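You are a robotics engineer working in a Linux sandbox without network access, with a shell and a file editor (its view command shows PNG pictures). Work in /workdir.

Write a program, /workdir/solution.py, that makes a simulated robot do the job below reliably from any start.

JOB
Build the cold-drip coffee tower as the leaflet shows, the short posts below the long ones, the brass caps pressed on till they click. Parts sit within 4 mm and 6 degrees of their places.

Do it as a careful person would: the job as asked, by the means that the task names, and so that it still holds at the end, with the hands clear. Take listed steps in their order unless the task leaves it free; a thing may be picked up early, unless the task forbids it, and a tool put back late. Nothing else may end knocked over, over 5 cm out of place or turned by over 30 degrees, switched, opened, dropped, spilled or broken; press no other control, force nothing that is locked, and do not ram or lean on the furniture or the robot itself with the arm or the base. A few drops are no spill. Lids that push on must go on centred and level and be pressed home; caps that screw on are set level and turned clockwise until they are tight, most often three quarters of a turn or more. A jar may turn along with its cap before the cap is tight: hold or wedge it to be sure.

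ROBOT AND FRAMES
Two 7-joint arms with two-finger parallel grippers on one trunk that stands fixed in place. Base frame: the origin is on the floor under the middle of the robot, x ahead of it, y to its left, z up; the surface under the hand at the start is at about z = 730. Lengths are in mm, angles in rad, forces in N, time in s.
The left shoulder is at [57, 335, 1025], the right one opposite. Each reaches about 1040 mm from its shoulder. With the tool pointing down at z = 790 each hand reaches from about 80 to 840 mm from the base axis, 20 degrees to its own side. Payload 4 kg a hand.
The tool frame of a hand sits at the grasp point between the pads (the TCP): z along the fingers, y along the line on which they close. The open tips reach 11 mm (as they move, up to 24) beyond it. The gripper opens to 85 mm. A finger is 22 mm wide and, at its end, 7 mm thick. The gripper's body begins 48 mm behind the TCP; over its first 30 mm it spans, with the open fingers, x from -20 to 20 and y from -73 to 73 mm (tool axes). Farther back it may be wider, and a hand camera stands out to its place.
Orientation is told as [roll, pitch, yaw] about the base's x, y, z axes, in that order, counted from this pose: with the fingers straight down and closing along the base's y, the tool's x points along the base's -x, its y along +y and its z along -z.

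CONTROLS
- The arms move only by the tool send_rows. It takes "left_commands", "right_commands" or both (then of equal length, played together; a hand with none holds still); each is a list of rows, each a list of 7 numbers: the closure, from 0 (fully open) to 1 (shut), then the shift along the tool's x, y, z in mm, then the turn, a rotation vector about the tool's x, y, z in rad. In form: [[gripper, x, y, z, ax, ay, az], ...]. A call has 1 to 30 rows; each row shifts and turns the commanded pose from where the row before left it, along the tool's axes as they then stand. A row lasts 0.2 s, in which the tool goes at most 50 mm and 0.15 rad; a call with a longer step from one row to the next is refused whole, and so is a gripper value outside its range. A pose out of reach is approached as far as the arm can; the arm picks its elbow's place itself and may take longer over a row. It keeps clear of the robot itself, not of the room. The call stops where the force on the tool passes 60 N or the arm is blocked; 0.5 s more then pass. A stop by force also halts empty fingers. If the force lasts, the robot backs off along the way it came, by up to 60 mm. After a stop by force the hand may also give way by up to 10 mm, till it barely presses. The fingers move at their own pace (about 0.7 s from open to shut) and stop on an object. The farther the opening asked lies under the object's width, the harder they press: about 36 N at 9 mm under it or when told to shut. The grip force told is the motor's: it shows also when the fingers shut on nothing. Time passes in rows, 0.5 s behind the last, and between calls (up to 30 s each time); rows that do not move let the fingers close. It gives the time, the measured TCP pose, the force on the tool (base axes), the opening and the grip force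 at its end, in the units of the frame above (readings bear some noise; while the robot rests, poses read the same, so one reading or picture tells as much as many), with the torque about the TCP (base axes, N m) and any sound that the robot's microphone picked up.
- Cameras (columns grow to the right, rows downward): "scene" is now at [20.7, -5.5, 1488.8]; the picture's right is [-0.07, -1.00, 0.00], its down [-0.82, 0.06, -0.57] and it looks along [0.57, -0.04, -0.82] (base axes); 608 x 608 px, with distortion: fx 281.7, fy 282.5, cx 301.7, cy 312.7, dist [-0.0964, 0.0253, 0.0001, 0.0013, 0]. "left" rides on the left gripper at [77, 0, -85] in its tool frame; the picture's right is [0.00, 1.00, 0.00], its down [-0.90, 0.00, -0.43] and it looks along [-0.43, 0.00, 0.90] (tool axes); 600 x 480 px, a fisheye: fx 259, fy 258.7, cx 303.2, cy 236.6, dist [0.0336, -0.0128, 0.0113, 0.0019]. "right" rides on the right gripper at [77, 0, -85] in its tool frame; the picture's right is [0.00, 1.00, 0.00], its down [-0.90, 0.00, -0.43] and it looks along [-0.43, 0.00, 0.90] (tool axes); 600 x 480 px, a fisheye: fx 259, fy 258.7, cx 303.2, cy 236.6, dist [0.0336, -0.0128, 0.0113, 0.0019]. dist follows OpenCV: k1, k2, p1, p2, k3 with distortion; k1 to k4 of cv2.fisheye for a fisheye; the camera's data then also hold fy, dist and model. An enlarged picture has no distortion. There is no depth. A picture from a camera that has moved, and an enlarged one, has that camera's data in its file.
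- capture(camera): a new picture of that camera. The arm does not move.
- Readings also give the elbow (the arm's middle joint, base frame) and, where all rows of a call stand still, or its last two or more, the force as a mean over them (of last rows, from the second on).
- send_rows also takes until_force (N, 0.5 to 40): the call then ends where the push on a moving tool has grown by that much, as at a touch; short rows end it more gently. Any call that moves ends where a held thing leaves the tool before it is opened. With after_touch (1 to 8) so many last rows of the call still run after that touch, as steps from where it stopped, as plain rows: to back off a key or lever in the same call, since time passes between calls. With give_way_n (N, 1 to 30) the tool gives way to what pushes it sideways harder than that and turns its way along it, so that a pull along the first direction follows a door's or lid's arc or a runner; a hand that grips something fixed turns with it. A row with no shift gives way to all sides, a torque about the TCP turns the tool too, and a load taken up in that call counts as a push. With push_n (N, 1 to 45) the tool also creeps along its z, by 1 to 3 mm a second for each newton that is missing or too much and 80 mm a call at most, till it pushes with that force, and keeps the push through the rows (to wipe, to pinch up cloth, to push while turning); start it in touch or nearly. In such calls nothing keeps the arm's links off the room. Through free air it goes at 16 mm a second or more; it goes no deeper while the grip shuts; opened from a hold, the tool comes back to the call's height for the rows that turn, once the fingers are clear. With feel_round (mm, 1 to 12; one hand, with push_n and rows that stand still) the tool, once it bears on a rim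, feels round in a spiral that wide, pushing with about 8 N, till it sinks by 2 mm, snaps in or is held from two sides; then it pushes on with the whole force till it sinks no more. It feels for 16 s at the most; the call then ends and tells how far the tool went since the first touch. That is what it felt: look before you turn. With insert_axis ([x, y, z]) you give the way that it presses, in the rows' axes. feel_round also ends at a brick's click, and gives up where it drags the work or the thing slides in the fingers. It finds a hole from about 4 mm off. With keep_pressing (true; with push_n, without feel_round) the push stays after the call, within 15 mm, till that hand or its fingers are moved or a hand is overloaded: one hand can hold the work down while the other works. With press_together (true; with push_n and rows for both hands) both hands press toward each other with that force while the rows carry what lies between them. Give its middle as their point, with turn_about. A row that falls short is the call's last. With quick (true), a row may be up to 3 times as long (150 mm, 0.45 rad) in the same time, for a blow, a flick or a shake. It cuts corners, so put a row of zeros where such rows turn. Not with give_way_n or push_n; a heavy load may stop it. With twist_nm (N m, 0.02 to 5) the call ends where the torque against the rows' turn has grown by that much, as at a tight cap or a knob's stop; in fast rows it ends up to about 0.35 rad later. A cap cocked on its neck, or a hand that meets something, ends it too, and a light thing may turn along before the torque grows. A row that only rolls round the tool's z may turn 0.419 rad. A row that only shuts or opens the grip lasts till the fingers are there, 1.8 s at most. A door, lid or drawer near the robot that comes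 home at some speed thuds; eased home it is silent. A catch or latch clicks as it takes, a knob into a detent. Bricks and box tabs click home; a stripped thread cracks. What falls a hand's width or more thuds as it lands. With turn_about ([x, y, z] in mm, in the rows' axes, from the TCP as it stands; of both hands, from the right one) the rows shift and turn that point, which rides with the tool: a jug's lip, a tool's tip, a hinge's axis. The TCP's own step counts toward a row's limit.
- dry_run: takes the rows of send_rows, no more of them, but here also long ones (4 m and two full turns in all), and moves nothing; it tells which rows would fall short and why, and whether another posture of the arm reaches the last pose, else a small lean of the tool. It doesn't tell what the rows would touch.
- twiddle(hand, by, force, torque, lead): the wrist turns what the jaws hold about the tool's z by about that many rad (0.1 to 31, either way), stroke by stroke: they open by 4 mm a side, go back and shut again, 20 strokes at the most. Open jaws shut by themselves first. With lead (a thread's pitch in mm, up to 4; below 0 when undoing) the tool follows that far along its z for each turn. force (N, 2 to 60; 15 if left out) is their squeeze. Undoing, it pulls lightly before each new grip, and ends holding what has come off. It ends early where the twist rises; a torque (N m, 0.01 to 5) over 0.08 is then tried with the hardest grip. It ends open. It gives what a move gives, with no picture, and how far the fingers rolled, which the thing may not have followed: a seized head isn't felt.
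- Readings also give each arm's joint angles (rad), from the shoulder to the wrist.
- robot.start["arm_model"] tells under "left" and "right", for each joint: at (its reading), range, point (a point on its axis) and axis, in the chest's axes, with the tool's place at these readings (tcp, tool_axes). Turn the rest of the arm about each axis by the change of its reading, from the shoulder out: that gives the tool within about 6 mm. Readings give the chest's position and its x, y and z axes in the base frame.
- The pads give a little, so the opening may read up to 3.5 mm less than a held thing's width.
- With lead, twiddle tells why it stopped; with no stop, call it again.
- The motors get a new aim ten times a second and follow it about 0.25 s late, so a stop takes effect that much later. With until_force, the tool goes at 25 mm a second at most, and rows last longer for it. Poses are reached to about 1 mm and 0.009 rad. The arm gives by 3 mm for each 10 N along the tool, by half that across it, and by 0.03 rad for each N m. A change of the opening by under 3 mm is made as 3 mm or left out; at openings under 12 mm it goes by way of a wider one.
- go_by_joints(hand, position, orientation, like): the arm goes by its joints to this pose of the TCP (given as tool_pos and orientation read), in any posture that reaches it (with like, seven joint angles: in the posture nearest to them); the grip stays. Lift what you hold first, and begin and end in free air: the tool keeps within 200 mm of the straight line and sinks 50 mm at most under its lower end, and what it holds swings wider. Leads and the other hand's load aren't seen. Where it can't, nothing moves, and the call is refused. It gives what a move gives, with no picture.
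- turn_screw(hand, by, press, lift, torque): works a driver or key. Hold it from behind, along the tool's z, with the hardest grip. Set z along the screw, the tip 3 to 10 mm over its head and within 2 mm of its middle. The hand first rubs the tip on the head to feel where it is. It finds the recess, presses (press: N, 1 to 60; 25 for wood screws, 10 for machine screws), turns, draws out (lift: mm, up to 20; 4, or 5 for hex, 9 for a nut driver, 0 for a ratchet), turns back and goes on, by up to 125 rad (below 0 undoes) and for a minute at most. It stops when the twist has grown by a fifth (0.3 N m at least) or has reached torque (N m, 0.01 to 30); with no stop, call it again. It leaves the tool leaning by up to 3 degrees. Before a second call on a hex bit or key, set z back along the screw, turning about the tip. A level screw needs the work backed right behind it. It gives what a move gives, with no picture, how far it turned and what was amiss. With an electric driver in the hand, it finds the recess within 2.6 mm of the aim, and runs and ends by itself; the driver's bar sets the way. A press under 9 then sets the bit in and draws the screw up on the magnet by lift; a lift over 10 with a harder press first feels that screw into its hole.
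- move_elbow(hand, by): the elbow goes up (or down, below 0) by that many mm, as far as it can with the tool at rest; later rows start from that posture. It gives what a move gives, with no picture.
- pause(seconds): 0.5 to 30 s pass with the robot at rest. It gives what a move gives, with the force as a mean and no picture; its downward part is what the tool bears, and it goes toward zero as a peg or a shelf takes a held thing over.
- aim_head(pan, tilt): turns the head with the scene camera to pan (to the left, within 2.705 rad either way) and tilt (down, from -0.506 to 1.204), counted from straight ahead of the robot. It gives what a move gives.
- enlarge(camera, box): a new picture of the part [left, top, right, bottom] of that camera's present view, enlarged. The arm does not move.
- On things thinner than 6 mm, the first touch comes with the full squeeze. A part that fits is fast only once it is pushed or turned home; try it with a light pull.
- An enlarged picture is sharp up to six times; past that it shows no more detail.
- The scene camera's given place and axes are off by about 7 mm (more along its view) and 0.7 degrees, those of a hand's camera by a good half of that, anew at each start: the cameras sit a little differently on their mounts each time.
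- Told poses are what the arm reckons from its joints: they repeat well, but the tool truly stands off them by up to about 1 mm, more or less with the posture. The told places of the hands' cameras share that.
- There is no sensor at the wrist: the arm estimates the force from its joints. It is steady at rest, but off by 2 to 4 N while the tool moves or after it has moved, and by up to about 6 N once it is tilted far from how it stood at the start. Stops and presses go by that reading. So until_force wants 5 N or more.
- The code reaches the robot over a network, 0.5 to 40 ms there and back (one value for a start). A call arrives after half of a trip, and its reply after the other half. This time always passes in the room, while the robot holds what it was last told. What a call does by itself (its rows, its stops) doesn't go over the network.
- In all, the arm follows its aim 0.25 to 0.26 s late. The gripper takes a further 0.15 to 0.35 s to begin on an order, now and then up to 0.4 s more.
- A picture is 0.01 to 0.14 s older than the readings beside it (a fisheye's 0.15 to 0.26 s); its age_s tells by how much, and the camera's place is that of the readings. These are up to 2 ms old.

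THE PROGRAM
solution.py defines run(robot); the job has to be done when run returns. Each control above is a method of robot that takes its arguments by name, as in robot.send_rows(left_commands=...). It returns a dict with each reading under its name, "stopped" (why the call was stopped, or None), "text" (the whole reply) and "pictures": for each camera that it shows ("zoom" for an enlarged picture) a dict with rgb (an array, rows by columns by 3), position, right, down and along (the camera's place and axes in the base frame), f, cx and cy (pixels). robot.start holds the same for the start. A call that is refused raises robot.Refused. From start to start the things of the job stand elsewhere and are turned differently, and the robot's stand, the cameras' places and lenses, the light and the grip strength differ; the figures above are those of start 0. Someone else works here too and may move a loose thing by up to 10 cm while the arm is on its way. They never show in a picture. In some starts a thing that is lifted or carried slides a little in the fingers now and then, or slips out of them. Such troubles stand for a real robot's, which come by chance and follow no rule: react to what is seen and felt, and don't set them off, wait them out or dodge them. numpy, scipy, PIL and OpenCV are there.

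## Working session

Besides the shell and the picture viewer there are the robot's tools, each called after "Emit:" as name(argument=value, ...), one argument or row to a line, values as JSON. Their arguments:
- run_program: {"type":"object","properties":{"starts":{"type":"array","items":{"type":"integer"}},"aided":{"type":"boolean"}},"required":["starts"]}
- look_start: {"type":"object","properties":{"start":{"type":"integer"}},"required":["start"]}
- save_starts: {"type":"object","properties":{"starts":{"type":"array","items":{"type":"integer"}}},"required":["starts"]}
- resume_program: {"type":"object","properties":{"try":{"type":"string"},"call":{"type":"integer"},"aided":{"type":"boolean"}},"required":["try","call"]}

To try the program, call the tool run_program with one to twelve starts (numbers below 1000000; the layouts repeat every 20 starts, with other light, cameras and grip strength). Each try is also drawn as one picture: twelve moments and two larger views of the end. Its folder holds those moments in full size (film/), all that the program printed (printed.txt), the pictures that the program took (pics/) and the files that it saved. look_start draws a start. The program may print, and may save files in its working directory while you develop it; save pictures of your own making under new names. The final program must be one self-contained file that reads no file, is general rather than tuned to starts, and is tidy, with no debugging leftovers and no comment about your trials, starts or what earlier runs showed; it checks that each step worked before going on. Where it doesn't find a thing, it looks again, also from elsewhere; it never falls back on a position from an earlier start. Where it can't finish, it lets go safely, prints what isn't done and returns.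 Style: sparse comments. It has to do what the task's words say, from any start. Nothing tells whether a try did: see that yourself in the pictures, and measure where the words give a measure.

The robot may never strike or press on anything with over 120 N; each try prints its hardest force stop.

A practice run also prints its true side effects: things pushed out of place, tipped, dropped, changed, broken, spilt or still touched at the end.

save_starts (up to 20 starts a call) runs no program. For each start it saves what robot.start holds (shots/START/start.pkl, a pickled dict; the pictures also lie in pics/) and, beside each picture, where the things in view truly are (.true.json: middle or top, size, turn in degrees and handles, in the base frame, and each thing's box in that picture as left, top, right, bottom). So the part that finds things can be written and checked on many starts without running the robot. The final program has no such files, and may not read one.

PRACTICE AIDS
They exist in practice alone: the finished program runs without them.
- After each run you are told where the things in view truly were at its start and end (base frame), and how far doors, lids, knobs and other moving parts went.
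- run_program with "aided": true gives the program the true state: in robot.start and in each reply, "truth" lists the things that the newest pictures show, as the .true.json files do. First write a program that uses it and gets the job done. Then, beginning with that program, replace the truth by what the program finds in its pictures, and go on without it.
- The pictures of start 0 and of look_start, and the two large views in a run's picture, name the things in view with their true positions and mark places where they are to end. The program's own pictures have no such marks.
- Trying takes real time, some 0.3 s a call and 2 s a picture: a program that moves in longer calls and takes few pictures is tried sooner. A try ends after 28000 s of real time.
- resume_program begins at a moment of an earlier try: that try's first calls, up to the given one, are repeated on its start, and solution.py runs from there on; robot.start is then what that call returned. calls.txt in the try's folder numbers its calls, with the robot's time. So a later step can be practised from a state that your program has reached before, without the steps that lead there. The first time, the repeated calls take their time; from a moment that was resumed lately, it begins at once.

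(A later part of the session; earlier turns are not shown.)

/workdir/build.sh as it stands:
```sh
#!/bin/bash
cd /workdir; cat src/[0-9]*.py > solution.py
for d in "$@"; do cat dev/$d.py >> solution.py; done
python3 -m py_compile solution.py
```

View /workdir/my/a.png

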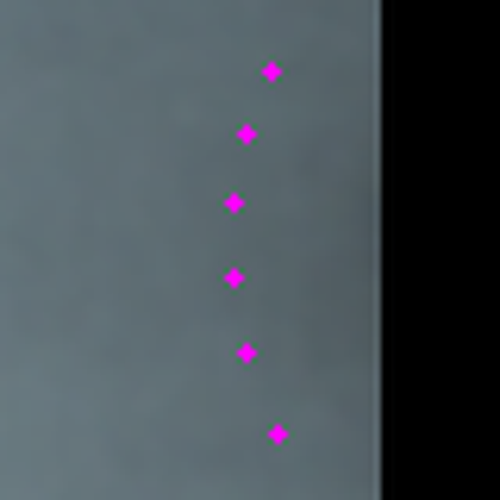

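```bash
cd /workdir && ./build.sh trace
```

```text
(no output)
```

Emit:
run_program(
  starts=[21,22,24,35],
  aided=true,
)

```text
start 21: the program ran to its end; ended at 851 s after 480 calls; force stops 0; side effects: drip knob1 is still touched; picture: runs/014_start21/film.png
truly, at the start (base frame, mm): tower base middle [581.0, -34.0, 749.0], turned -92.0 degrees; glass carafe middle [429.0, -225.0, 773.0], turned -48.0 degrees; short post middle [428.0, 241.0, 808.0], turned -85.0 degrees; short post middle [434.0, 181.0, 808.0], turned -85.0 degrees; short post middle [439.0, 121.0, 808.0], turned -85.0 degrees; round shelf middle [636.0, 167.0, 736.0], turned 2.0 degrees; long post middle [488.0, 246.0, 828.0], turned -85.0 degrees; long post middle [493.0, 186.0, 828.0], turned -85.0 degrees; long post middle [499.0, 126.0, 828.0], turned -85.0 degrees; round shelf middle [628.0, -243.0, 736.0], turned -103.0 degrees; glass cylinder middle [421.0, -54.0, 775.0], turned 85.0 degrees; coffee filter middle [474.0, -346.0, 772.0], turned 160.0 degrees; drip valve middle [541.0, -418.0, 754.0], turned -1.0 degrees; water flask middle [717.0, -417.0, 811.0], turned -91.0 degrees; flask stopper middle [429.0, -470.0, 745.0], turned 30.0 degrees; brass cap middle [489.0, 324.0, 739.0], turned -94.0 degrees
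truly, at the end (base frame, mm): tower base middle [581.0, -34.0, 749.0], turned -92.0 degrees; glass carafe middle [580.0, -33.0, 793.0], turned -64.0 degrees; short post middle [547.0, -88.0, 814.0], turned 133.0 degrees; short post middle [550.0, 23.0, 814.0], turned -152.0 degrees; short post middle [644.0, -35.0, 814.0], turned -122.0 degrees; round shelf middle [581.0, -34.0, 856.0], turned 28.0 degrees; long post middle [548.0, -88.0, 946.0], turned -107.0 degrees; long post middle [550.0, 23.0, 946.0], turned -90.0 degrees; long post middle [644.0, -35.0, 946.0], turned -65.0 degrees; round shelf middle [580.0, -34.0, 1008.0], turned -92.0 degrees; glass cylinder middle [581.0, -34.0, 895.0], turned 83.0 degrees; coffee filter middle [582.0, -33.0, 909.0], turned -112.0 degrees; drip valve middle [541.0, -418.0, 754.0], turned -1.0 degrees; water flask middle [717.0, -417.0, 811.0], turned -91.0 degrees; flask stopper middle [429.0, -470.0, 745.0], turned 30.0 degrees; brass cap middle [717.0, 466.0, 1294.0], turned 163.0 degrees
Trouble: the coffee filter is not where it was.
Trouble: the brass cap stuck on the way to its seat.
Trouble: the brass cap stuck on the way to its seat.
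Trouble: the brass cap stuck on the way to its seat.
Trouble: the brass cap does not sit in the fingers as it should.
Trouble: the brass cap stuck on the way to its seat.
Trouble: the brass cap stuck on the way to its seat.
Trouble: the brass cap does not sit in the fingers as it should.
Stopped: 7 attempts at a step failed. Not in place: brass cap, brass cap, brass cap, drip valve, water flask, flask stopper

start 22: the program ran to its end; ended at 902 s after 509 calls; force stops 0; side effects: none; picture: runs/014_start22/film.png
truly, at the start (base frame, mm): tower base middle [619.0, -31.0, 749.0], turned -91.0 degrees; glass carafe middle [457.0, -30.0, 773.0], turned 141.0 degrees; short post middle [468.0, 251.0, 808.0], turned -88.0 degrees; short post middle [470.0, 191.0, 808.0], turned -88.0 degrees; short post middle [473.0, 131.0, 808.0], turned -88.0 degrees; round shelf middle [704.0, 249.0, 736.0], turned -15.0 degrees; long post middle [528.0, 253.0, 828.0], turned -88.0 degrees; long post middle [530.0, 193.0, 828.0], turned -88.0 degrees; long post middle [532.0, 133.0, 828.0], turned -88.0 degrees; round shelf middle [663.0, -244.0, 736.0], turned -105.0 degrees; glass cylinder middle [508.0, -206.0, 775.0], turned -67.0 degrees; coffee filter middle [493.0, -311.0, 772.0], turned 7.0 degrees; drip valve middle [572.0, -483.0, 754.0], turned 106.0 degrees; water flask middle [688.0, -412.0, 811.0], turned -91.0 degrees; flask stopper middle [483.0, -418.0, 745.0], turned -166.0 degrees; brass cap middle [488.0, 319.0, 739.0], turned -158.0 degrees
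truly, at the end (base frame, mm): tower base middle [619.0, -31.0, 749.0], turned -91.0 degrees; glass carafe middle [619.0, -30.0, 793.0], turned 107.0 degrees; short post middle [586.0, -85.0, 814.0], turned 134.0 degrees; short post middle [588.0, 25.0, 814.0], turned -151.0 degrees; short post middle [683.0, -32.0, 814.0], turned -136.0 degrees; round shelf middle [619.0, -31.0, 856.0], turned -91.0 degrees; long post middle [586.0, -85.0, 946.0], turned -120.0 degrees; long post middle [588.0, 25.0, 946.0], turned -167.0 degrees; long post middle [683.0, -32.0, 946.0], turned -47.0 degrees; round shelf middle [619.0, -30.0, 1008.0], turned -91.0 degrees; glass cylinder middle [619.0, -30.0, 895.0], turned -98.0 degrees; coffee filter middle [620.0, -30.0, 909.0], turned 21.0 degrees; drip valve middle [618.0, -30.0, 1006.0], turned -117.0 degrees; water flask middle [618.0, -31.0, 1073.0], turned 1.0 degrees; flask stopper middle [617.0, -30.0, 1135.0], turned 0.0 degrees; brass cap middle [586.0, -85.0, 1028.0], turned 137.0 degrees
Trouble: the right hand met something.
Trouble: the brass cap slipped out of the fingers.
Trouble: the brass cap stuck on the way to its seat.
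The tower is built.

start 24: the program ran to its end; ended at 439 s after 286 calls; force stops 0; side effects: none; picture: runs/014_start24/film.png
truly, at the start (base frame, mm): tower base middle [635.0, -52.0, 749.0], turned -92.0 degrees; glass carafe middle [482.0, -77.0, 773.0], turned -99.0 degrees; short post middle [487.0, 228.0, 808.0], turned -94.0 degrees; short post middle [482.0, 168.0, 808.0], turned -94.0 degrees; short post middle [478.0, 108.0, 808.0], turned -94.0 degrees; round shelf middle [738.0, 169.0, 736.0], turned -84.0 degrees; long post middle [546.0, 224.0, 828.0], turned -94.0 degrees; long post middle [542.0, 164.0, 828.0], turned -94.0 degrees; long post middle [538.0, 104.0, 828.0], turned -94.0 degrees; round shelf middle [801.0, -279.0, 736.0], turned -179.0 degrees; glass cylinder middle [538.0, -214.0, 775.0], turned 126.0 degrees; coffee filter middle [472.0, -359.0, 772.0], turned -102.0 degrees; drip valve middle [658.0, -440.0, 760.0], turned -98.0 degrees; water flask middle [731.0, -451.0, 811.0], turned -98.0 degrees; flask stopper middle [574.0, -433.0, 745.0], turned -80.0 degrees; brass cap middle [694.0, 383.0, 739.0], turned 1.0 degrees
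truly, at the end (base frame, mm): tower base middle [635.0, -52.0, 749.0], turned -92.0 degrees; glass carafe middle [635.0, -52.0, 793.0], turned -131.0 degrees; short post middle [486.0, 228.0, 808.0], turned -94.0 degrees; short post middle [699.0, -55.0, 814.0], turned -62.0 degrees; short post middle [605.0, 4.0, 814.0], turned -137.0 degrees; round shelf middle [738.0, 169.0, 736.0], turned -84.0 degrees; long post middle [546.0, 224.0, 828.0], turned -94.0 degrees; long post middle [542.0, 164.0, 828.0], turned -94.0 degrees; long post middle [538.0, 104.0, 828.0], turned -94.0 degrees; round shelf middle [801.0, -279.0, 736.0], turned -179.0 degrees; glass cylinder middle [538.0, -214.0, 775.0], turned 126.0 degrees; coffee filter middle [472.0, -359.0, 772.0], turned -102.0 degrees; drip valve middle [658.0, -440.0, 760.0], turned -98.0 degrees; water flask middle [731.0, -451.0, 811.0], turned -98.0 degrees; flask stopper middle [574.0, -433.0, 745.0], turned -80.0 degrees; brass cap middle [694.0, 383.0, 739.0], turned 1.0 degrees
Trouble: the short post is not where it was.
Trouble: the short post is not where it was.
Trouble: the short post is not where it was.
Trouble: the short post is not where it was.
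Trouble: the short post is not where it was.
Trouble: the short post is not where it was.
Trouble: the short post is not where it was.
Trouble: the short post is not where it was.
Trouble: the short post is not where it was.
Trouble: the short post is not where it was.
Trouble: the short post is not where it was.
Trouble: the short post is not where it was.
Trouble: the short post is not where it was.
Stopped: 7 attempts at a step failed. Not in place: short post, round shelf, glass cylinder, coffee filter, long post, long post, long post, round shelf, brass cap, brass cap, brass cap, drip valve, water flask, flask stopper

start 35: the program ran to its end; ended at 823 s after 473 calls; force stops 0; side effects: none; picture: runs/014_start35/film.png
truly, at the start (base frame, mm): tower base middle [687.0, 10.0, 749.0], turned -91.0 degrees; glass carafe middle [522.0, -34.0, 773.0], turned -116.0 degrees; short post middle [541.0, 289.0, 808.0], turned -91.0 degrees; short post middle [540.0, 230.0, 808.0], turned -91.0 degrees; short post middle [538.0, 170.0, 808.0], turned -91.0 degrees; round shelf middle [781.0, 222.0, 736.0], turned -78.0 degrees; long post middle [601.0, 288.0, 828.0], turned -91.0 degrees; long post middle [600.0, 228.0, 828.0], turned -91.0 degrees; long post middle [598.0, 168.0, 828.0], turned -91.0 degrees; round shelf middle [720.0, -205.0, 736.0], turned -115.0 degrees; glass cylinder middle [524.0, -136.0, 775.0], turned 54.0 degrees; coffee filter middle [548.0, -241.0, 772.0], turned 117.0 degrees; drip valve middle [735.0, -441.0, 754.0], turned 178.0 degrees; water flask middle [737.0, -365.0, 811.0], turned -90.0 degrees; flask stopper middle [543.0, -339.0, 745.0], turned 124.0 degrees; brass cap middle [511.0, 403.0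, 739.0], turned -56.0 degrees
truly, at the end (base frame, mm): tower base middle [687.0, 10.0, 749.0], turned -91.0 degrees; glass carafe middle [687.0, 11.0, 793.0], turned -133.0 degrees; short post middle [752.0, 8.0, 814.0], turned -62.0 degrees; short post middle [657.0, 66.0, 814.0], turned -92.0 degrees; short post middle [654.0, -45.0, 814.0], turned 147.0 degrees; round shelf middle [688.0, 9.0, 856.0], turned -91.0 degrees; long post middle [751.0, 8.0, 946.0], turned -92.0 degrees; long post middle [657.0, 66.0, 946.0], turned -92.0 degrees; long post middle [654.0, -45.0, 946.0], turned -92.0 degrees; round shelf middle [687.0, 10.0, 1008.0], turned -92.0 degrees; glass cylinder middle [688.0, 9.0, 895.0], turned 23.0 degrees; coffee filter middle [689.0, 9.0, 909.0], turned 101.0 degrees; drip valve middle [687.0, 10.0, 1006.0], turned -48.0 degrees; water flask middle [687.0, 11.0, 1073.0], turned -17.0 degrees; flask stopper middle [687.0, 11.0, 1135.0], turned -88.0 degrees; brass cap middle [654.0, -45.0, 1028.0], turned 149.0 degrees
The tower is built.
```

```bash
cd /workdir; for s in 21 22 24 35; do echo == $s; grep -E "^!!|END|CAL|SLID|TRUE new" runs/014_start$s/log.txt | cut -c1-210 | head -70; done
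```

```text
== 21
CAL [-4.1 -1.4  4.2] [ 0.1 -0.4  0.2] err 0.26 12 [('tower base', array([579.6, -32.8]), 118.0), ('round shelf', array([ 624.5, -241.5]), 106.3), ('round shelf', array([637.1, 168.8]), 91.2)]
CAL [-6.4 -1.4 -1.4] [-0.1  0.3  1.2] err 0.18 3 [('tower base', array([579.6, -32.7]), 118.0), ('round shelf', array([ 624.5, -241.5]), 106.3), ('round shelf', array([637. , 168.7]), 91.2)]
CAL [-0.9 -0.6  1.6] [ 0.   0.1 -0.2] err 0.07 12 [('tower base', array([581.4, -33.9]), 118.5), ('round shelf', array([ 628.9, -242.5]), 107.0), ('round shelf', array([636.8, 167.9]), 91.4)]
    TRUE new place #78 glass carafe [580. -33. 793.] tilt 0 from nearest 245
    TRUE new place #102 short post [645. -36. 814.] tilt 0 from nearest 259
    SLID 111 short post [431.9 184.  740.5] moved [-0.2  1.  -3.5] rot [-0.4 -0.3  0. ] 0.47 0.47 0.61 ERR [-0.4  1.4 -3.5] tilt 0/1
    SLID 113 short post [431.9 184.6 805.1] moved [0.4 0.5 5.1] rot [ 0.2 -0.1  0. ] 0.54 0.72 0.72 ERR [-1.4  1.8  1.1] tilt 0/0
    TRUE new place #124 short post [550.  22. 814.] tilt 0 from nearest 111
    SLID 133 short post [427.7 244.6 745.3] moved [0.5 0.8 1.3] rot [-0.4 -0.7  0. ] 0.48 0.48 0.75 ERR [-0.1  2.1  1.3] tilt 1/1
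    TRUE new place #147 short post [547. -88. 814.] tilt 0 from nearest 110
    TRUE new place #169 round shelf [581. -34. 856.] tilt 0 from nearest 240
    TRUE new place #191 glass cylinder [581. -34. 895.] tilt 0 from nearest 201
    TRUE new place #196 coffee filter [ 413. -354.  772.] tilt 0 from nearest 62
!! call 198 Trouble: the coffee filter is not where it was.
    TRUE new place #231 coffee filter [582. -33. 909.] tilt 0 from nearest 358
    SLID 240 long post [496.4 127.9 745.6] moved [-0.4 -0.4  1.6] rot [0.  0.9 0. ] 0.66 0.64 0.85 ERR [-0.3  0.8  1.6] tilt 1/1
    TRUE new place #253 long post [645. -35. 946.] tilt 0 from nearest 247
    SLID 262 long post [491.9 187.9 745.8] moved [-0.5  0.1  1.8] rot [0.1 0.9 0. ] 0.70 0.72 0.86 ERR [0.1 0.8 1.8] tilt 1/1
    TRUE new place #275 long post [550.  23. 946.] tilt 0 from nearest 111
    TRUE new place #297 long post [547. -88. 946.] tilt 0 from nearest 111
    TRUE new place #320 round shelf [ 580.  -33. 1008.] tilt 0 from nearest 152
!! call 344 Trouble: the brass cap stuck on the way to its seat.
!! call 372 Trouble: the brass cap stuck on the way to its seat.
!! call 400 Trouble: the brass cap stuck on the way to its seat.
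!! call 413 Trouble: the brass cap does not sit in the fingers as it should.
!! call 439 Trouble: the brass cap stuck on the way to its seat.
!! call 467 Trouble: the brass cap stuck on the way to its seat.
!! call 480 Trouble: the brass cap does not sit in the fingers as it should.
!! call 480 Stopped: 7 attempts at a step failed. Not in place: brass cap, brass cap, brass cap, drip valve, water flask, flask stopper
END real 2380 clock 850.4 {'go_by_joints': [116.0, 825.0], 'aim_head': [9.0, 18.0], 'capture': [9.0, 16.0], 'enlarge': [194.0, 270.0], 'send_rows': [145.0, 1028.0], 'pause': [7.0, 31.0]}
== 22
CAL [-0.2 -1.3 -0.3] [-0.2 -0.4 -0.1] err 0.13 10 [('tower base', array([618.1, -29.7]), 119.2), ('round shelf', array([ 663. , -242.4]), 105.6), ('round shelf', array([702.4, 250.7]), 75.0)]
CAL [  3.4 -20.3   1.6] [-0.4 -0.9 -0.8] err 0.37 3 [('tower base', array([621.2, -29.7]), 119.2), ('round shelf', array([ 663. , -242.4]), 105.6), ('round shelf', array([702.4, 250.7]), 75.0)]
CAL [ 0.3 -0.9 -2.1] [-0.1 -0.1 -0.5] err 0.15 12 [('tower base', array([619.2, -30.6]), 119.0), ('round shelf', array([ 663.2, -243.5]), 105.6), ('round shelf', array([704.1, 249.2]), 75.2)]
!! call 60 Trouble: the right hand met something.
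    TRUE new place #64 glass carafe [460. -31. 773.] tilt 0 from nearest 3
    TRUE new place #91 glass carafe [619. -30. 793.] tilt 0 from nearest 160
    TRUE new place #114 short post [682. -32. 814.] tilt 0 from nearest 265
    TRUE new place #136 short post [587.  25. 814.] tilt 0 from nearest 111
    TRUE new place #158 short post [586. -85. 814.] tilt 0 from nearest 110
    TRUE new place #180 round shelf [619. -31. 856.] tilt 0 from nearest 248
    TRUE new place #202 glass cylinder [619. -30. 895.] tilt 0 from nearest 240
    TRUE new place #222 coffee filter [620. -30. 909.] tilt 0 from nearest 337
    TRUE new place #244 long post [682. -32. 946.] tilt 0 from nearest 252
    TRUE new place #266 long post [588.  26. 946.] tilt 0 from nearest 110
    TRUE new place #288 long post [585. -85. 946.] tilt 0 from nearest 111
    TRUE new place #311 round shelf [ 619.  -30. 1008.] tilt 0 from nearest 152
!! call 350 Trouble: the brass cap slipped out of the fingers.
!! call 380 Trouble: the brass cap stuck on the way to its seat.
    TRUE new place #442 brass cap [ 586.  -85. 1028.] tilt 0 from nearest 506
    TRUE new place #465 drip valve [ 618.  -30. 1006.] tilt 0 from nearest 520
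    TRUE new place #487 water flask [ 618.  -31. 1073.] tilt 0 from nearest 468
    TRUE new place #508 flask stopper [ 617.  -30. 1135.] tilt 0 from nearest 566
!! call 508 The tower is built.
END real 2383 clock 902.0 {'go_by_joints': [112.0, 808.0], 'aim_head': [5.0, 10.0], 'capture': [5.0, 9.0], 'enlarge': [182.0, 303.0], 'send_rows': [202.0, 1030.0], 'pause': [3.0, 12.0]}
== 24
CAL [-2.8  0.8  1.3] [-0.1 -0.  -0.1] err 0.08 11 [('tower base', array([634.2, -52.9]), 118.1), ('round shelf', array([ 801.4, -279.4]), 30.8), ('round shelf', array([736.5, 168.8]), 5.9)]
CAL [ 9.7 13.4 -0.8] [-0.1 -0.4  0. ] err 0.58 3 [('tower base', array([633.7, -52.9]), 118.1), ('round shelf', array([ 801.4, -279.5]), 30.8), ('round shelf', array([736.5, 171.1]), 5.9)]
CAL [-0.4 -0.7 -8.5] [ 0.   0.3 -0.4] err 0.37 10 [('tower base', array([633.8, -52.5]), 118.3), ('round shelf', array([ 800.6, -277.1]), 31.2), ('round shelf', array([734.7, 167.7]), 6.2)]
    SLID 58 glass carafe [481.3 -78.1 727.8] moved [ 0.1 -0.1 -2.2] rot [-0.3 -0.1 -0. ] 0.51 0.62 0.62 ERR [-0.8 -0.8 -2.2] tilt 0/0
    TRUE new place #70 glass carafe [635. -52. 793.] tilt 0 from nearest 156
!! call 74 Trouble: the short post is not where it was.
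!! call 87 Trouble: the short post is not where it was.
!! call 100 Trouble: the short post is not where it was.
    TRUE new place #133 short post [699. -55. 814.] tilt 0 from nearest 275
!! call 137 Trouble: the short post is not where it was.
!! call 151 Trouble: the short post is not where it was.
!! call 165 Trouble: the short post is not where it was.
    TRUE new place #197 short post [605.   4. 814.] tilt 0 from nearest 111
!! call 201 Trouble: the short post is not where it was.
!! call 215 Trouble: the short post is not where it was.
!! call 229 Trouble: the short post is not where it was.
!! call 243 Trouble: the short post is not where it was.
!! call 257 Trouble: the short post is not where it was.
!! call 270 Trouble: the short post is not where it was.
!! call 284 Trouble: the short post is not where it was.
!! call 284 Stopped: 7 attempts at a step failed. Not in place: short post, round shelf, glass cylinder, coffee filter, long post, long post, long post, round shelf, brass cap, brass cap, brass cap, drip valve,
END real 913 clock 438.6 {'go_by_joints': [64.0, 444.0], 'aim_head': [14.0, 20.0], 'capture': [14.0, 21.0], 'enlarge': [139.0, 148.0], 'send_rows': [43.0, 111.0], 'pause': [12.0, 36.0]}
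== 35
CAL [ 2.5 -1.3  0.8] [-0.1 -0.   0.2] err 0.10 11 [('tower base', array([686.6,   9.6]), 118.4), ('round shelf', array([ 718.5, -206. ]), 94.7), ('round shelf', array([781.4, 221.7]), 12.1)]
CAL [-5.9 -2.2 -4.8] [-0.1 -0.3 -0.1] err 0.28 3 [('tower base', array([686.7,   9.6]), 118.4), ('round shelf', array([ 718.5, -205.9]), 94.7), ('round shelf', array([781.4, 221.7]), 12.1)]
CAL [-2.   3.8 -4.2] [-0.   0.2  0.1] err 0.16 12 [('tower base', array([687. ,   8.9]), 118.6), ('round shelf', array([ 719.4, -206.7]), 94.8), ('round shelf', array([780.5, 220.8]), 12.1)]
    TRUE new place #73 glass carafe [687.  11. 793.] tilt 0 from nearest 172
    TRUE new place #95 short post [751.   9. 814.] tilt 0 from nearest 267
    TRUE new place #118 short post [657.  66. 814.] tilt 0 from nearest 110
    TRUE new place #140 short post [654. -45. 814.] tilt 0 from nearest 111
    TRUE new place #162 round shelf [688.   9. 856.] tilt 0 from nearest 247
    TRUE new place #184 glass cylinder [688.   9. 895.] tilt 0 from nearest 250
    TRUE new place #204 coffee filter [689.   9. 910.] tilt 0 from nearest 318
    TRUE new place #226 long post [751.   9. 946.] tilt 0 from nearest 250
    TRUE new place #248 long post [657.  66. 946.] tilt 0 from nearest 110
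    TRUE new place #269 long post [654. -45. 946.] tilt 0 from nearest 111
    TRUE new place #292 round shelf [ 687.   10. 1008.] tilt 0 from nearest 152
    TRUE new place #382 brass cap [ 654.  -45. 1028.] tilt 0 from nearest 552
    SLID 392 water flask [ 737.2 -365.3  755.3] moved [ 2.3 -0.9 -0.7] rot [-0.3 -0.9  0. ] 0.50 0.57 0.57 ERR [-0.7 -0.  -0.7] tilt 0/1
    TRUE new place #404 water flask [ 541. -184.  785.] tilt 0 from nearest 268
    TRUE new place #428 drip valve [ 687.   10. 1006.] tilt 0 from nearest 519
    TRUE new place #451 water flask [ 687.   10. 1073.] tilt 0 from nearest 377
    TRUE new place #472 flask stopper [ 687.   11. 1135.] tilt 0 from nearest 543
!! call 472 The tower is built.
END real 2054 clock 823.3 {'go_by_joints': [107.0, 740.0], 'aim_head': [2.0, 4.0], 'capture': [2.0, 3.0], 'enlarge': [164.0, 287.0], 'send_rows': [198.0, 808.0]}
```

```bash
cd /workdir && cat show.py show2.py; sed -n 1,110p runs/014_start24/log.txt | cut -c1-200
```

```text
"""show.py RUN n n n ... : draws the fits on those views (n+ = no overlay)"""
from viz import *
import sys,glob
def items(f):
    with open(f,'rb') as g:
        while True:
            try: yield pickle.load(g)
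            except EOFError: return
def rundir(r): return sorted(glob.glob('/workdir/runs/%s*'%r))[-1]
def views(r):
    out={}
    for d in items(rundir(r)+'/views.pkl'): out[d['n']]=d
    return out
def view(d):
    p=dict(d['pic']);p['rgb']=cv2.imdecode(p['rgb'],1);v=View(p,d['fix'],d['balls'].astype(float));v.tool=d['tool'];v.parts=[Part(SH[n],f) for n,f in d['parts']];return v
if __name__=='__main__':
    V=views(sys.argv[1]);F=list(items(rundir(sys.argv[1])+'/fits.pkl'));ims=[]
    for a in sys.argv[2:]:
        n=int(a.strip('+'));v=view(V[n]);ps=[Part(SH[f[1]],f[3]) for f in F if n in f[0]] if '+' not in a else []
        oth=[p for p in v.parts if not any(q.shape is p.shape and np.linalg.norm(q.frame[:3,3]-p.frame[:3,3])<30 for q in ps)]
        ims.append(draw(v,ps,oth+ps,stretch=True))
    mont('my/a.png',ims,min(3,len(ims)))
"""show2.py RUN:n ... : last fit on that view, cropped"""
from show import *
ims=[];C={}
for a in sys.argv[1:]:
    r,n=a.split(':');n=int(n)
    if r not in C: C[r]=views(r),list(items(rundir(r)+'/fits.pkl'))
    V,F=C[r];v=view(V[n]);f=[f for f in F if n in f[0]][0];p=Part(SH[f[1]],f[3])
    ims.append(draw(v,[p],[q for q in v.parts if not(q.shape is p.shape and apart(q.frame,p.frame)<30)],stretch=True,crop=600))
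mont('my/a.png',ims,3)
  #1 t5 l joints at [ 702.2  458.6 1305.6] F [-1.  4. -2.] gap 85.3 g0  
  #2 t10 r joints at [ 713.4 -295.9 1305.3] F [-2.  1.  1.] gap 85.3 g0  
  SCENE 10
  STOCK 16s []
  #11 t26 l joints at [549.3  14.8 981.2] F [-1.  1.  1.] gap 85.3 g0  
    locate 12 tower base [633.7 -56.  731.1] moved [-16.6  -5.2   1.1] rot [-0.1  0.  -1.2] 0.95 ERR [-1.3 -4.  -5.9] tilt 0/0
    locate 13 round shelf [ 800.3 -282.9  732. ] moved [-22.8  -1.7   2. ] rot [-0.2 -0.2 -1.3] 0.97 ERR [-0.7 -3.9  2. ] tilt 0/0
    locate 14 round shelf [736.7 165.5 731.1] moved [-18.5  -9.9   1.1] rot [-0.1 -0.1 -1.2] 0.96 ERR [-1.3 -3.4  1.1] tilt 0/0
  #15 t30 l joints at [596.7 -30.9 891.5] F [ 1. -1.  1.] gap 85.3 g0  
    settle 16 tower base [633.8 -56.2 731.5] moved [ 0.1 -0.2  1.5] rot [-0.1 -0.1  0. ] 0.96 ERR [-1.2 -4.2 -5.5] tilt 0/0
  #17 t36 l joints at [596.7 -31.6 913.6] F [0. 0. 0.] gap 85.3 g0  
    settle 18 tower base [637.5 -52.8 731.8] moved [3.8 3.3 1.8] rot [ 0.2 -0.   0.1] 0.94 ERR [ 2.5 -0.8 -5.2] tilt 0/0
    settle 19 round shelf [ 804.3 -279.6  731.7] moved [4.  3.4 1.7] rot [-0.1 -0.1 -0.3] 0.95 ERR [ 3.3 -0.6  1.7] tilt 0/0
  #20 t47 l joints at [596.9 -31.4 913.3] F [-0.  0.  1.] gap 85.3 g0  
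    settle 21 tower base [630.5 -52.8 730.1] moved [-3.2  3.3  0.1] rot [-0.2  0.3 -0. ] 0.94 ERR [-4.4 -0.7 -6.9] tilt 0/0
    settle 22 round shelf [733.8 168.9 729.3] moved [-2.9  3.4 -0.7] rot [-0.1  0.1  0.2] 0.96 ERR [-4.2 -0.1 -0.7] tilt 0/0
  #23 t51 l joints at [600.7  28.8 934. ] F [-0. -2.  1.] gap 85.3 g0  
    settle 24 tower base [631.8 -55.2 731.3] moved [-1.9  0.8  1.3] rot [-0.1  0.  -0. ] 0.96 ERR [-3.2 -3.2 -5.7] tilt 0/0
    settle 25 round shelf [ 798.6 -282.3  732. ] moved [-1.7  0.6  2. ] rot [-0.3 -0.  -0.3] 0.97 ERR [-2.4 -3.3  2. ] tilt 0/0
    settle 26 round shelf [735.  166.3 730.9] moved [-1.7  0.8  0.9] rot [-0.1 -0.1 -0. ] 0.93 ERR [-3.  -2.7  0.9] tilt 0/0
CAL [-2.8  0.8  1.3] [-0.1 -0.  -0.1] err 0.08 11 [('tower base', array([634.2, -52.9]), 118.1), ('round shelf', array([ 801.4, -279.4]), 30.8), ('round shelf', array([736.5, 168.8]), 5.9)]
  #27 t55 l joints at [ 702.8  457.9 1305.3] F [1. 2. 0.] gap 85.3 g0  
  SCENE 35
    settle 35 tower base [652.1 -50.3 730. ] moved [1.8 0.5 0. ] rot [ 0.   0.  -1.3] 0.75 ERR [17.1  1.7 -7. ] tilt 0/0
    settle 35 round shelf [ 823.7 -281.7  730. ] moved [ 0.6 -0.4  0. ] rot [ 0.   0.  -1.3] 0.85 ERR [22.7 -2.7  0. ] tilt 0/0
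    settle 35 round shelf [756.6 176.2 730. ] moved [1.5 0.7 0. ] rot [ 0.   0.  -0.4] 0.73 ERR [18.6  7.2  0. ] tilt 0/0
CAL [ 9.7 13.4 -0.8] [-0.1 -0.4  0. ] err 0.58 3 [('tower base', array([633.7, -52.9]), 118.1), ('round shelf', array([ 801.4, -279.5]), 30.8), ('round shelf', array([736.5, 171.1]), 5.9)]
  STOCK 7s []
  #36 t68 r joints at [ 526.5 -105.3  965.7] F [ 1. -0.  2.] gap 85.3 g0  
    locate 37 tower base [634.  -51.3 719.5] moved [ -0.2   1.6 -10.5] rot [ 0.1  0.3 -0.2] 0.94 ERR [ -0.9   0.7 -17.5] tilt 0/0
    locate 38 round shelf [ 799.6 -278.2  718.8] moved [ -1.7   1.3 -11.2] rot [ 0.3  0.2 -0. ] 0.96 ERR [ -1.3   0.8 -11.2] tilt 0/0
    locate 39 round shelf [737.2 170.1 719.8] moved [  0.7   1.3 -10.2] rot [ 0.3  0.1 -0.1] 0.96 ERR [ -0.8   1.1 -10.2] tilt 0/0
  #40 t74 r joints at [594.  -70.8 892.2] F [-1.  0.  1.] gap 85.3 g0  
    settle 41 tower base [631.3 -53.  723.5] moved [-2.7 -1.8 -6.5] rot [-0.2  0.8  0.3] 0.70 ERR [ -3.5  -1.  -13.5] tilt 0/1
  #42 t80 r joints at [594.4 -70.6 913.1] F [-0. -0.  2.] gap 85.3 g0  
    settle 43 tower base [635.6 -55.6 729.7] moved [ 1.6 -4.4 -0.3] rot [0.3 0.1 0.3] 0.57 ERR [ 0.6 -3.7 -7.3] tilt 0/0
    settle 44 round shelf [ 797.8 -277.2  726.4] moved [-1.8  1.  -3.6] rot [0.7 0.5 0.1] 0.81 ERR [-3.1  1.8 -3.6] tilt 0/1
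  #45 t91 r joints at [593.9 -70.9 913.2] F [-1. -1.  2.] gap 85.3 g0  
    settle 46 tower base [634.7 -46.9 721.2] moved [ 0.7  4.4 -8.8] rot [ 0.  -0.  -0.1] 0.93 ERR [ -0.3   5.1 -15.8] tilt 0/0
    settle 47 round shelf [735.9 170.6 725.2] moved [-1.3  0.5 -4.8] rot [0.2 0.3 0.5] 0.89 ERR [-2.   1.6 -4.8] tilt 0/0
  #48 t102 r joints at [ 589.9 -130.6  889.8] F [-3.  1.  2.] gap 85.3 g0  
    settle 49 tower base [633.4 -50.7 721. ] moved [-0.6  0.6 -9. ] rot [ 0.8  0.8 -0. ] 0.87 ERR [ -1.4   1.2 -16. ] tilt 0/1
    settle 50 round shelf [734.3 163.4 725.6] moved [-2.9 -6.7 -4.4] rot [-1.  -0.  -0.8] 0.81 ERR [-3.7 -5.5 -4.4] tilt 0/1
CAL [-0.4 -0.7 -8.5] [ 0.   0.3 -0.4] err 0.37 10 [('tower base', array([633.8, -52.5]), 118.3), ('round shelf', array([ 800.6, -277.1]), 31.2), ('round shelf', array([734.7, 167.7]), 6.2)]
STATE 0 call 50 real 213
PLAN glass carafe [477. -80. 730.] right cost 5.9 w47 lean 30 head 90 3s
  #51 t107 r joints at [ 477.5 -125.6  889.4] F [-2.  2.  2.] gap 85.3 g0  
  #52 t108 r rows1 [0. 0. 0.]  at [ 477.3 -125.6  888.9] F [-2.  1.  2.] gap 61.2 g0  
    locate 53 glass carafe [480.8 -77.6 730. ] moved [3.4 2.1 0. ] rot [0. 0. 0.] 0.48 ERR [-1.2 -0.6  0. ] tilt 0/0
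  #54 t110 r rows4 [ 1.8  3.4 56. ]  at [480.5 -95.7 841.6] F [-2.  1.  3.] gap 61.2 g0  
    settle 55 glass carafe [481.2 -78.  730. ] moved [ 0.4 -0.5  0. ] rot [0. 0. 0.] 0.51 ERR [-0.8 -1.   0. ] tilt 0/0
  #56 t112 r rows5 [-0.4  0.4 24.8] [8] at [481.3 -83.3 819.3] F [-1.  1.  2.] gap 61.2 g0  
  #57 t114 r rows1 [0. 0. 0.]  at [481.5 -83.5 819.6] F [-1.  1.  3.] gap 46.8 g42  
    SLID 58 glass carafe [481.3 -78.1 727.8] moved [ 0.1 -0.1 -2.2] rot [-0.3 -0.1 -0. ] 0.51 0.62 0.62 ERR [-0.8 -0.8 -2.2] tilt 0/0
  #59 t117 r rows8 [ 30.   0. -52.]  at [481.3 -83.8 879.5] F [-0.  0. -1.] gap 46.8 g41  
    hold 60 glass carafe [481.1 -78.5 787.6] moved [-0.1  0.1 -0. ] rot [0.1 0.  0. ] 0.64 0.65 0.65 ERR [-1.  -0.3 -2.4] tilt 0/0
  #61 t120 r joints at [ 630.6 -139.9  907.7] F [-2.  2.  1.] gap 46.8 g41  
    hold 62 glass carafe [ 633.3 -135.8  815.5] moved [-0.3 -0.2 -0. ] rot [-0.1  0.2 -0. ] 0.62 0.62 0.62 ERR [-0.6 -0.6 -2.5] tilt 0/0
    fit 62 tower base [633.7 -52.7 730. ] moved [-0.1 -0.2  0. ] rot [ 0.   0.  -0.3] 0.80 ERR [-1.3 -0.7 -7. ] tilt 0/0
  #63 t124 r rows7 [ 40.4 -43.3  70.1]  at [630.7 -57.3 867.1] F [-3.  1.  0.] gap 46.8 g42  
  #64 t124 r joints at [629.9 -57.4 851.3] F [-2.  0.  1.] gap 46.8 g42  
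    hold 65 glass carafe [633.  -52.6 759.6] moved [-0.  0.  0.] rot [ 0.1  0.  -0. ] 0.64 0.64 0.61 ERR [-1.  -0.7 -2.4] tilt 0/0
  #66 t127 r rows4 [-8.   0.  13.8] [12] at [631.1 -57.1 839.4] F [-0.  1.  5.] gap 46.8 g42  
  #67 t128 r rows1 [ 2.7  0.3 -2.7]  at [631.1 -57.2 839.4] F [-0.  1.  2.] gap 46.8 g41  
  #68 t129 r rows1 [0. 0. 0.]  at [631.1 -57.2 839.3] F [-0.  0.  2.] gap 61.6 g0  
  SEATED glass carafe left -2.3 off nominal [-0.1 -0.2]
  #69 t130 r rows6 [  0.   0. -60.]  at [614.7 -83.8 890.2] F [-0.  2.  2.] gap 61.6 g0  
    TRUE new place #70 glass carafe [635. -52. 793.] tilt 0 from nearest 156
    fit 70 glass carafe [633.6 -52.4 750. ] moved [-0.1  0.3  0. ] rot [0. 0. 0.] 0.67 ERR [-1.4 -0.4  0. ] tilt 0/0
STATE 1 call 70 real 281
PLAN short post [479. 227. 744.] left cost 2.0 w20 lean 20 head -48 1s
  #71 t135 r joints at [ 713.2 -296.8 1305.7] F [-1.  1.  2.] gap 61.6 g0  
  #72 t139 l joints at [459.  250.5 911.1] F [ 0. -1. -2.] gap 85.3 g0  
  #73 t140 l rows1 [0. 0. 0.]  at [458.8 250.7 911.2] F [ 0. -1. -2.] gap 34.6 g0  
    locate 74 short post [479.4 231.5 744. ] moved [0.3 4.1 0. ] rot [0. 0. 0.] 0.28 ERR [-7.6  3.5  0. ] tilt 0/0
!! call 74 Trouble: the short post is not where it was.
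STATE 1_1 call 74 real 298
  #76 t146 l joints at [ 702.2  458.7 1306.4] F [-1.  3. -0.] gap 34.6 g0  
  SCENE 84
  STOCK 1s ['short post [479. 227. 808.]', 'drip valve [ 661. -446.  760.]']
PLAN short post [479. 227. 744.] left cost 2.4 w20 lean 20 head -45 1s
  #85 t152 l joints at [457.7 249.1 910.7] F [-2. -1.  1.] gap 34.6 g0  
  #86 t153 l rows1 [0. 0. 0.]  at [458.  249.2 910.8] F [-2. -1.  1.] gap 34.6 g0  
    locate 87 short post [479.2 231.3 744. ] moved [0.  3.9 0. ] rot [0. 0. 0.] 0.25 ERR [-7.8  3.3  0. ] tilt 0/0
!! call 87 Trouble: the short post is not where it was.
STATE 1_2 call 87 real 327
  #89 t159 l joints at [ 702.4  459.5 1306.2] F [-0.  4. -0.] gap 34.6 g0  
  SCENE 97
  STOCK 1s ['short post [479. 227. 808.]', 'drip valve [ 661. -446.  760.]']
PLAN short post [479. 227. 744.] left cost 1.7 w20 lean 20 head -59 1s
  #98 t165 l joints at [463.3 254.2 911.6] F [ 0. -1.  1.] gap 34.6 g0  
  #99 t166 l rows1 [0. 0. 0.]  at [463.8 254.6 911.5] F [ 0. -1.  1.] gap 34.6 g0  
    locate 100 short post [480.  230.7 744. ] moved [0.8 3.3 0. ] rot [0. 0. 0.] 0.22 ERR [-7.   2.7  0. ] tilt 0/0
!! call 100 Trouble: the short post is not where it was.
STATE 1_3 call 100 real 354
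  #102 t172 l joints at [ 702.   459.  1306.1] F [ 1.  3. -2.] gap 34.6 g0  
  SCENE 110
  STOCK 1s ['short post [479. 227. 808.]', 'drip valve [ 661. -446.  760.]']
PLAN short post [475. 168. 744.] left cost 6.1 w20 lean 20 head -63 1s
  #111 t178 l joints at [ 583.1  285.2 1209.1] F [ 0.  1. -1.] gap 34.6 g0  
  #112 t180 l joints at [461.8 194.9 910.7] F [-2. -2.  2.] gap 34.6 g0  
  #113 t180 l rows1 [0. 0. 0.]  at [462.3 195.2 911.1] F [-2. -2.  2.] gap 34.6 g0  
    locate 114 short post [482.1 167.5 744. ] moved [6.9 0.  0. ] rot [0. 0. 0.] 0.91 ERR [ 0.1 -0.5  0. ] tilt 0/0
  #115 t182 l rows4 [ 2.8 -6.2 56. ]  at [476.8 178.9 859.3] F [-1. -0.  1.] gap 34.6 g0  
    settle 116 short post [482.  167.6 744. ] moved [-0.2  0.1  0. ] rot [0. 0. 0.] 0.92 ERR [-0.  -0.4  0. ] tilt 0/0
  #117 t184 l rows5 [-0.1  0.1 25. ] [8] at [480.3 170.8 835.8] F [-1. -0.  1.] gap 34.6 g0  
  #118 t186 l rows1 [0. 0. 0.]  at [480.3 170.8 836.1] F [-2. -0.  1.] gap 20.2 g42  
    hold 119 short post [482.3 167.2 744. ] moved [ 0.3 -0.4  0. ] rot [-0.  -0.4  0. ] 0.80 0.81 0.81 ERR [-0.1 -0.8 -0. ] tilt 0/0
  #120 t189 l rows8 [ 20.5   0.  -56.4]  at [480.8 171.  895.4] F [ 0. -1.  1.] gap 20.2 g42  
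    hold 121 short post [482.7 167.6 803.6] moved [ 0. -0.  0.] rot [-0.  0.  0.] 0.79 0.80 0.80 ERR [-0.7 -0.4 -0.4] tilt 0/0
```

```bash
cd /workdir && python3 show.py 014_start24 74 114 43 41 49 50
```

```text
(no output)
```

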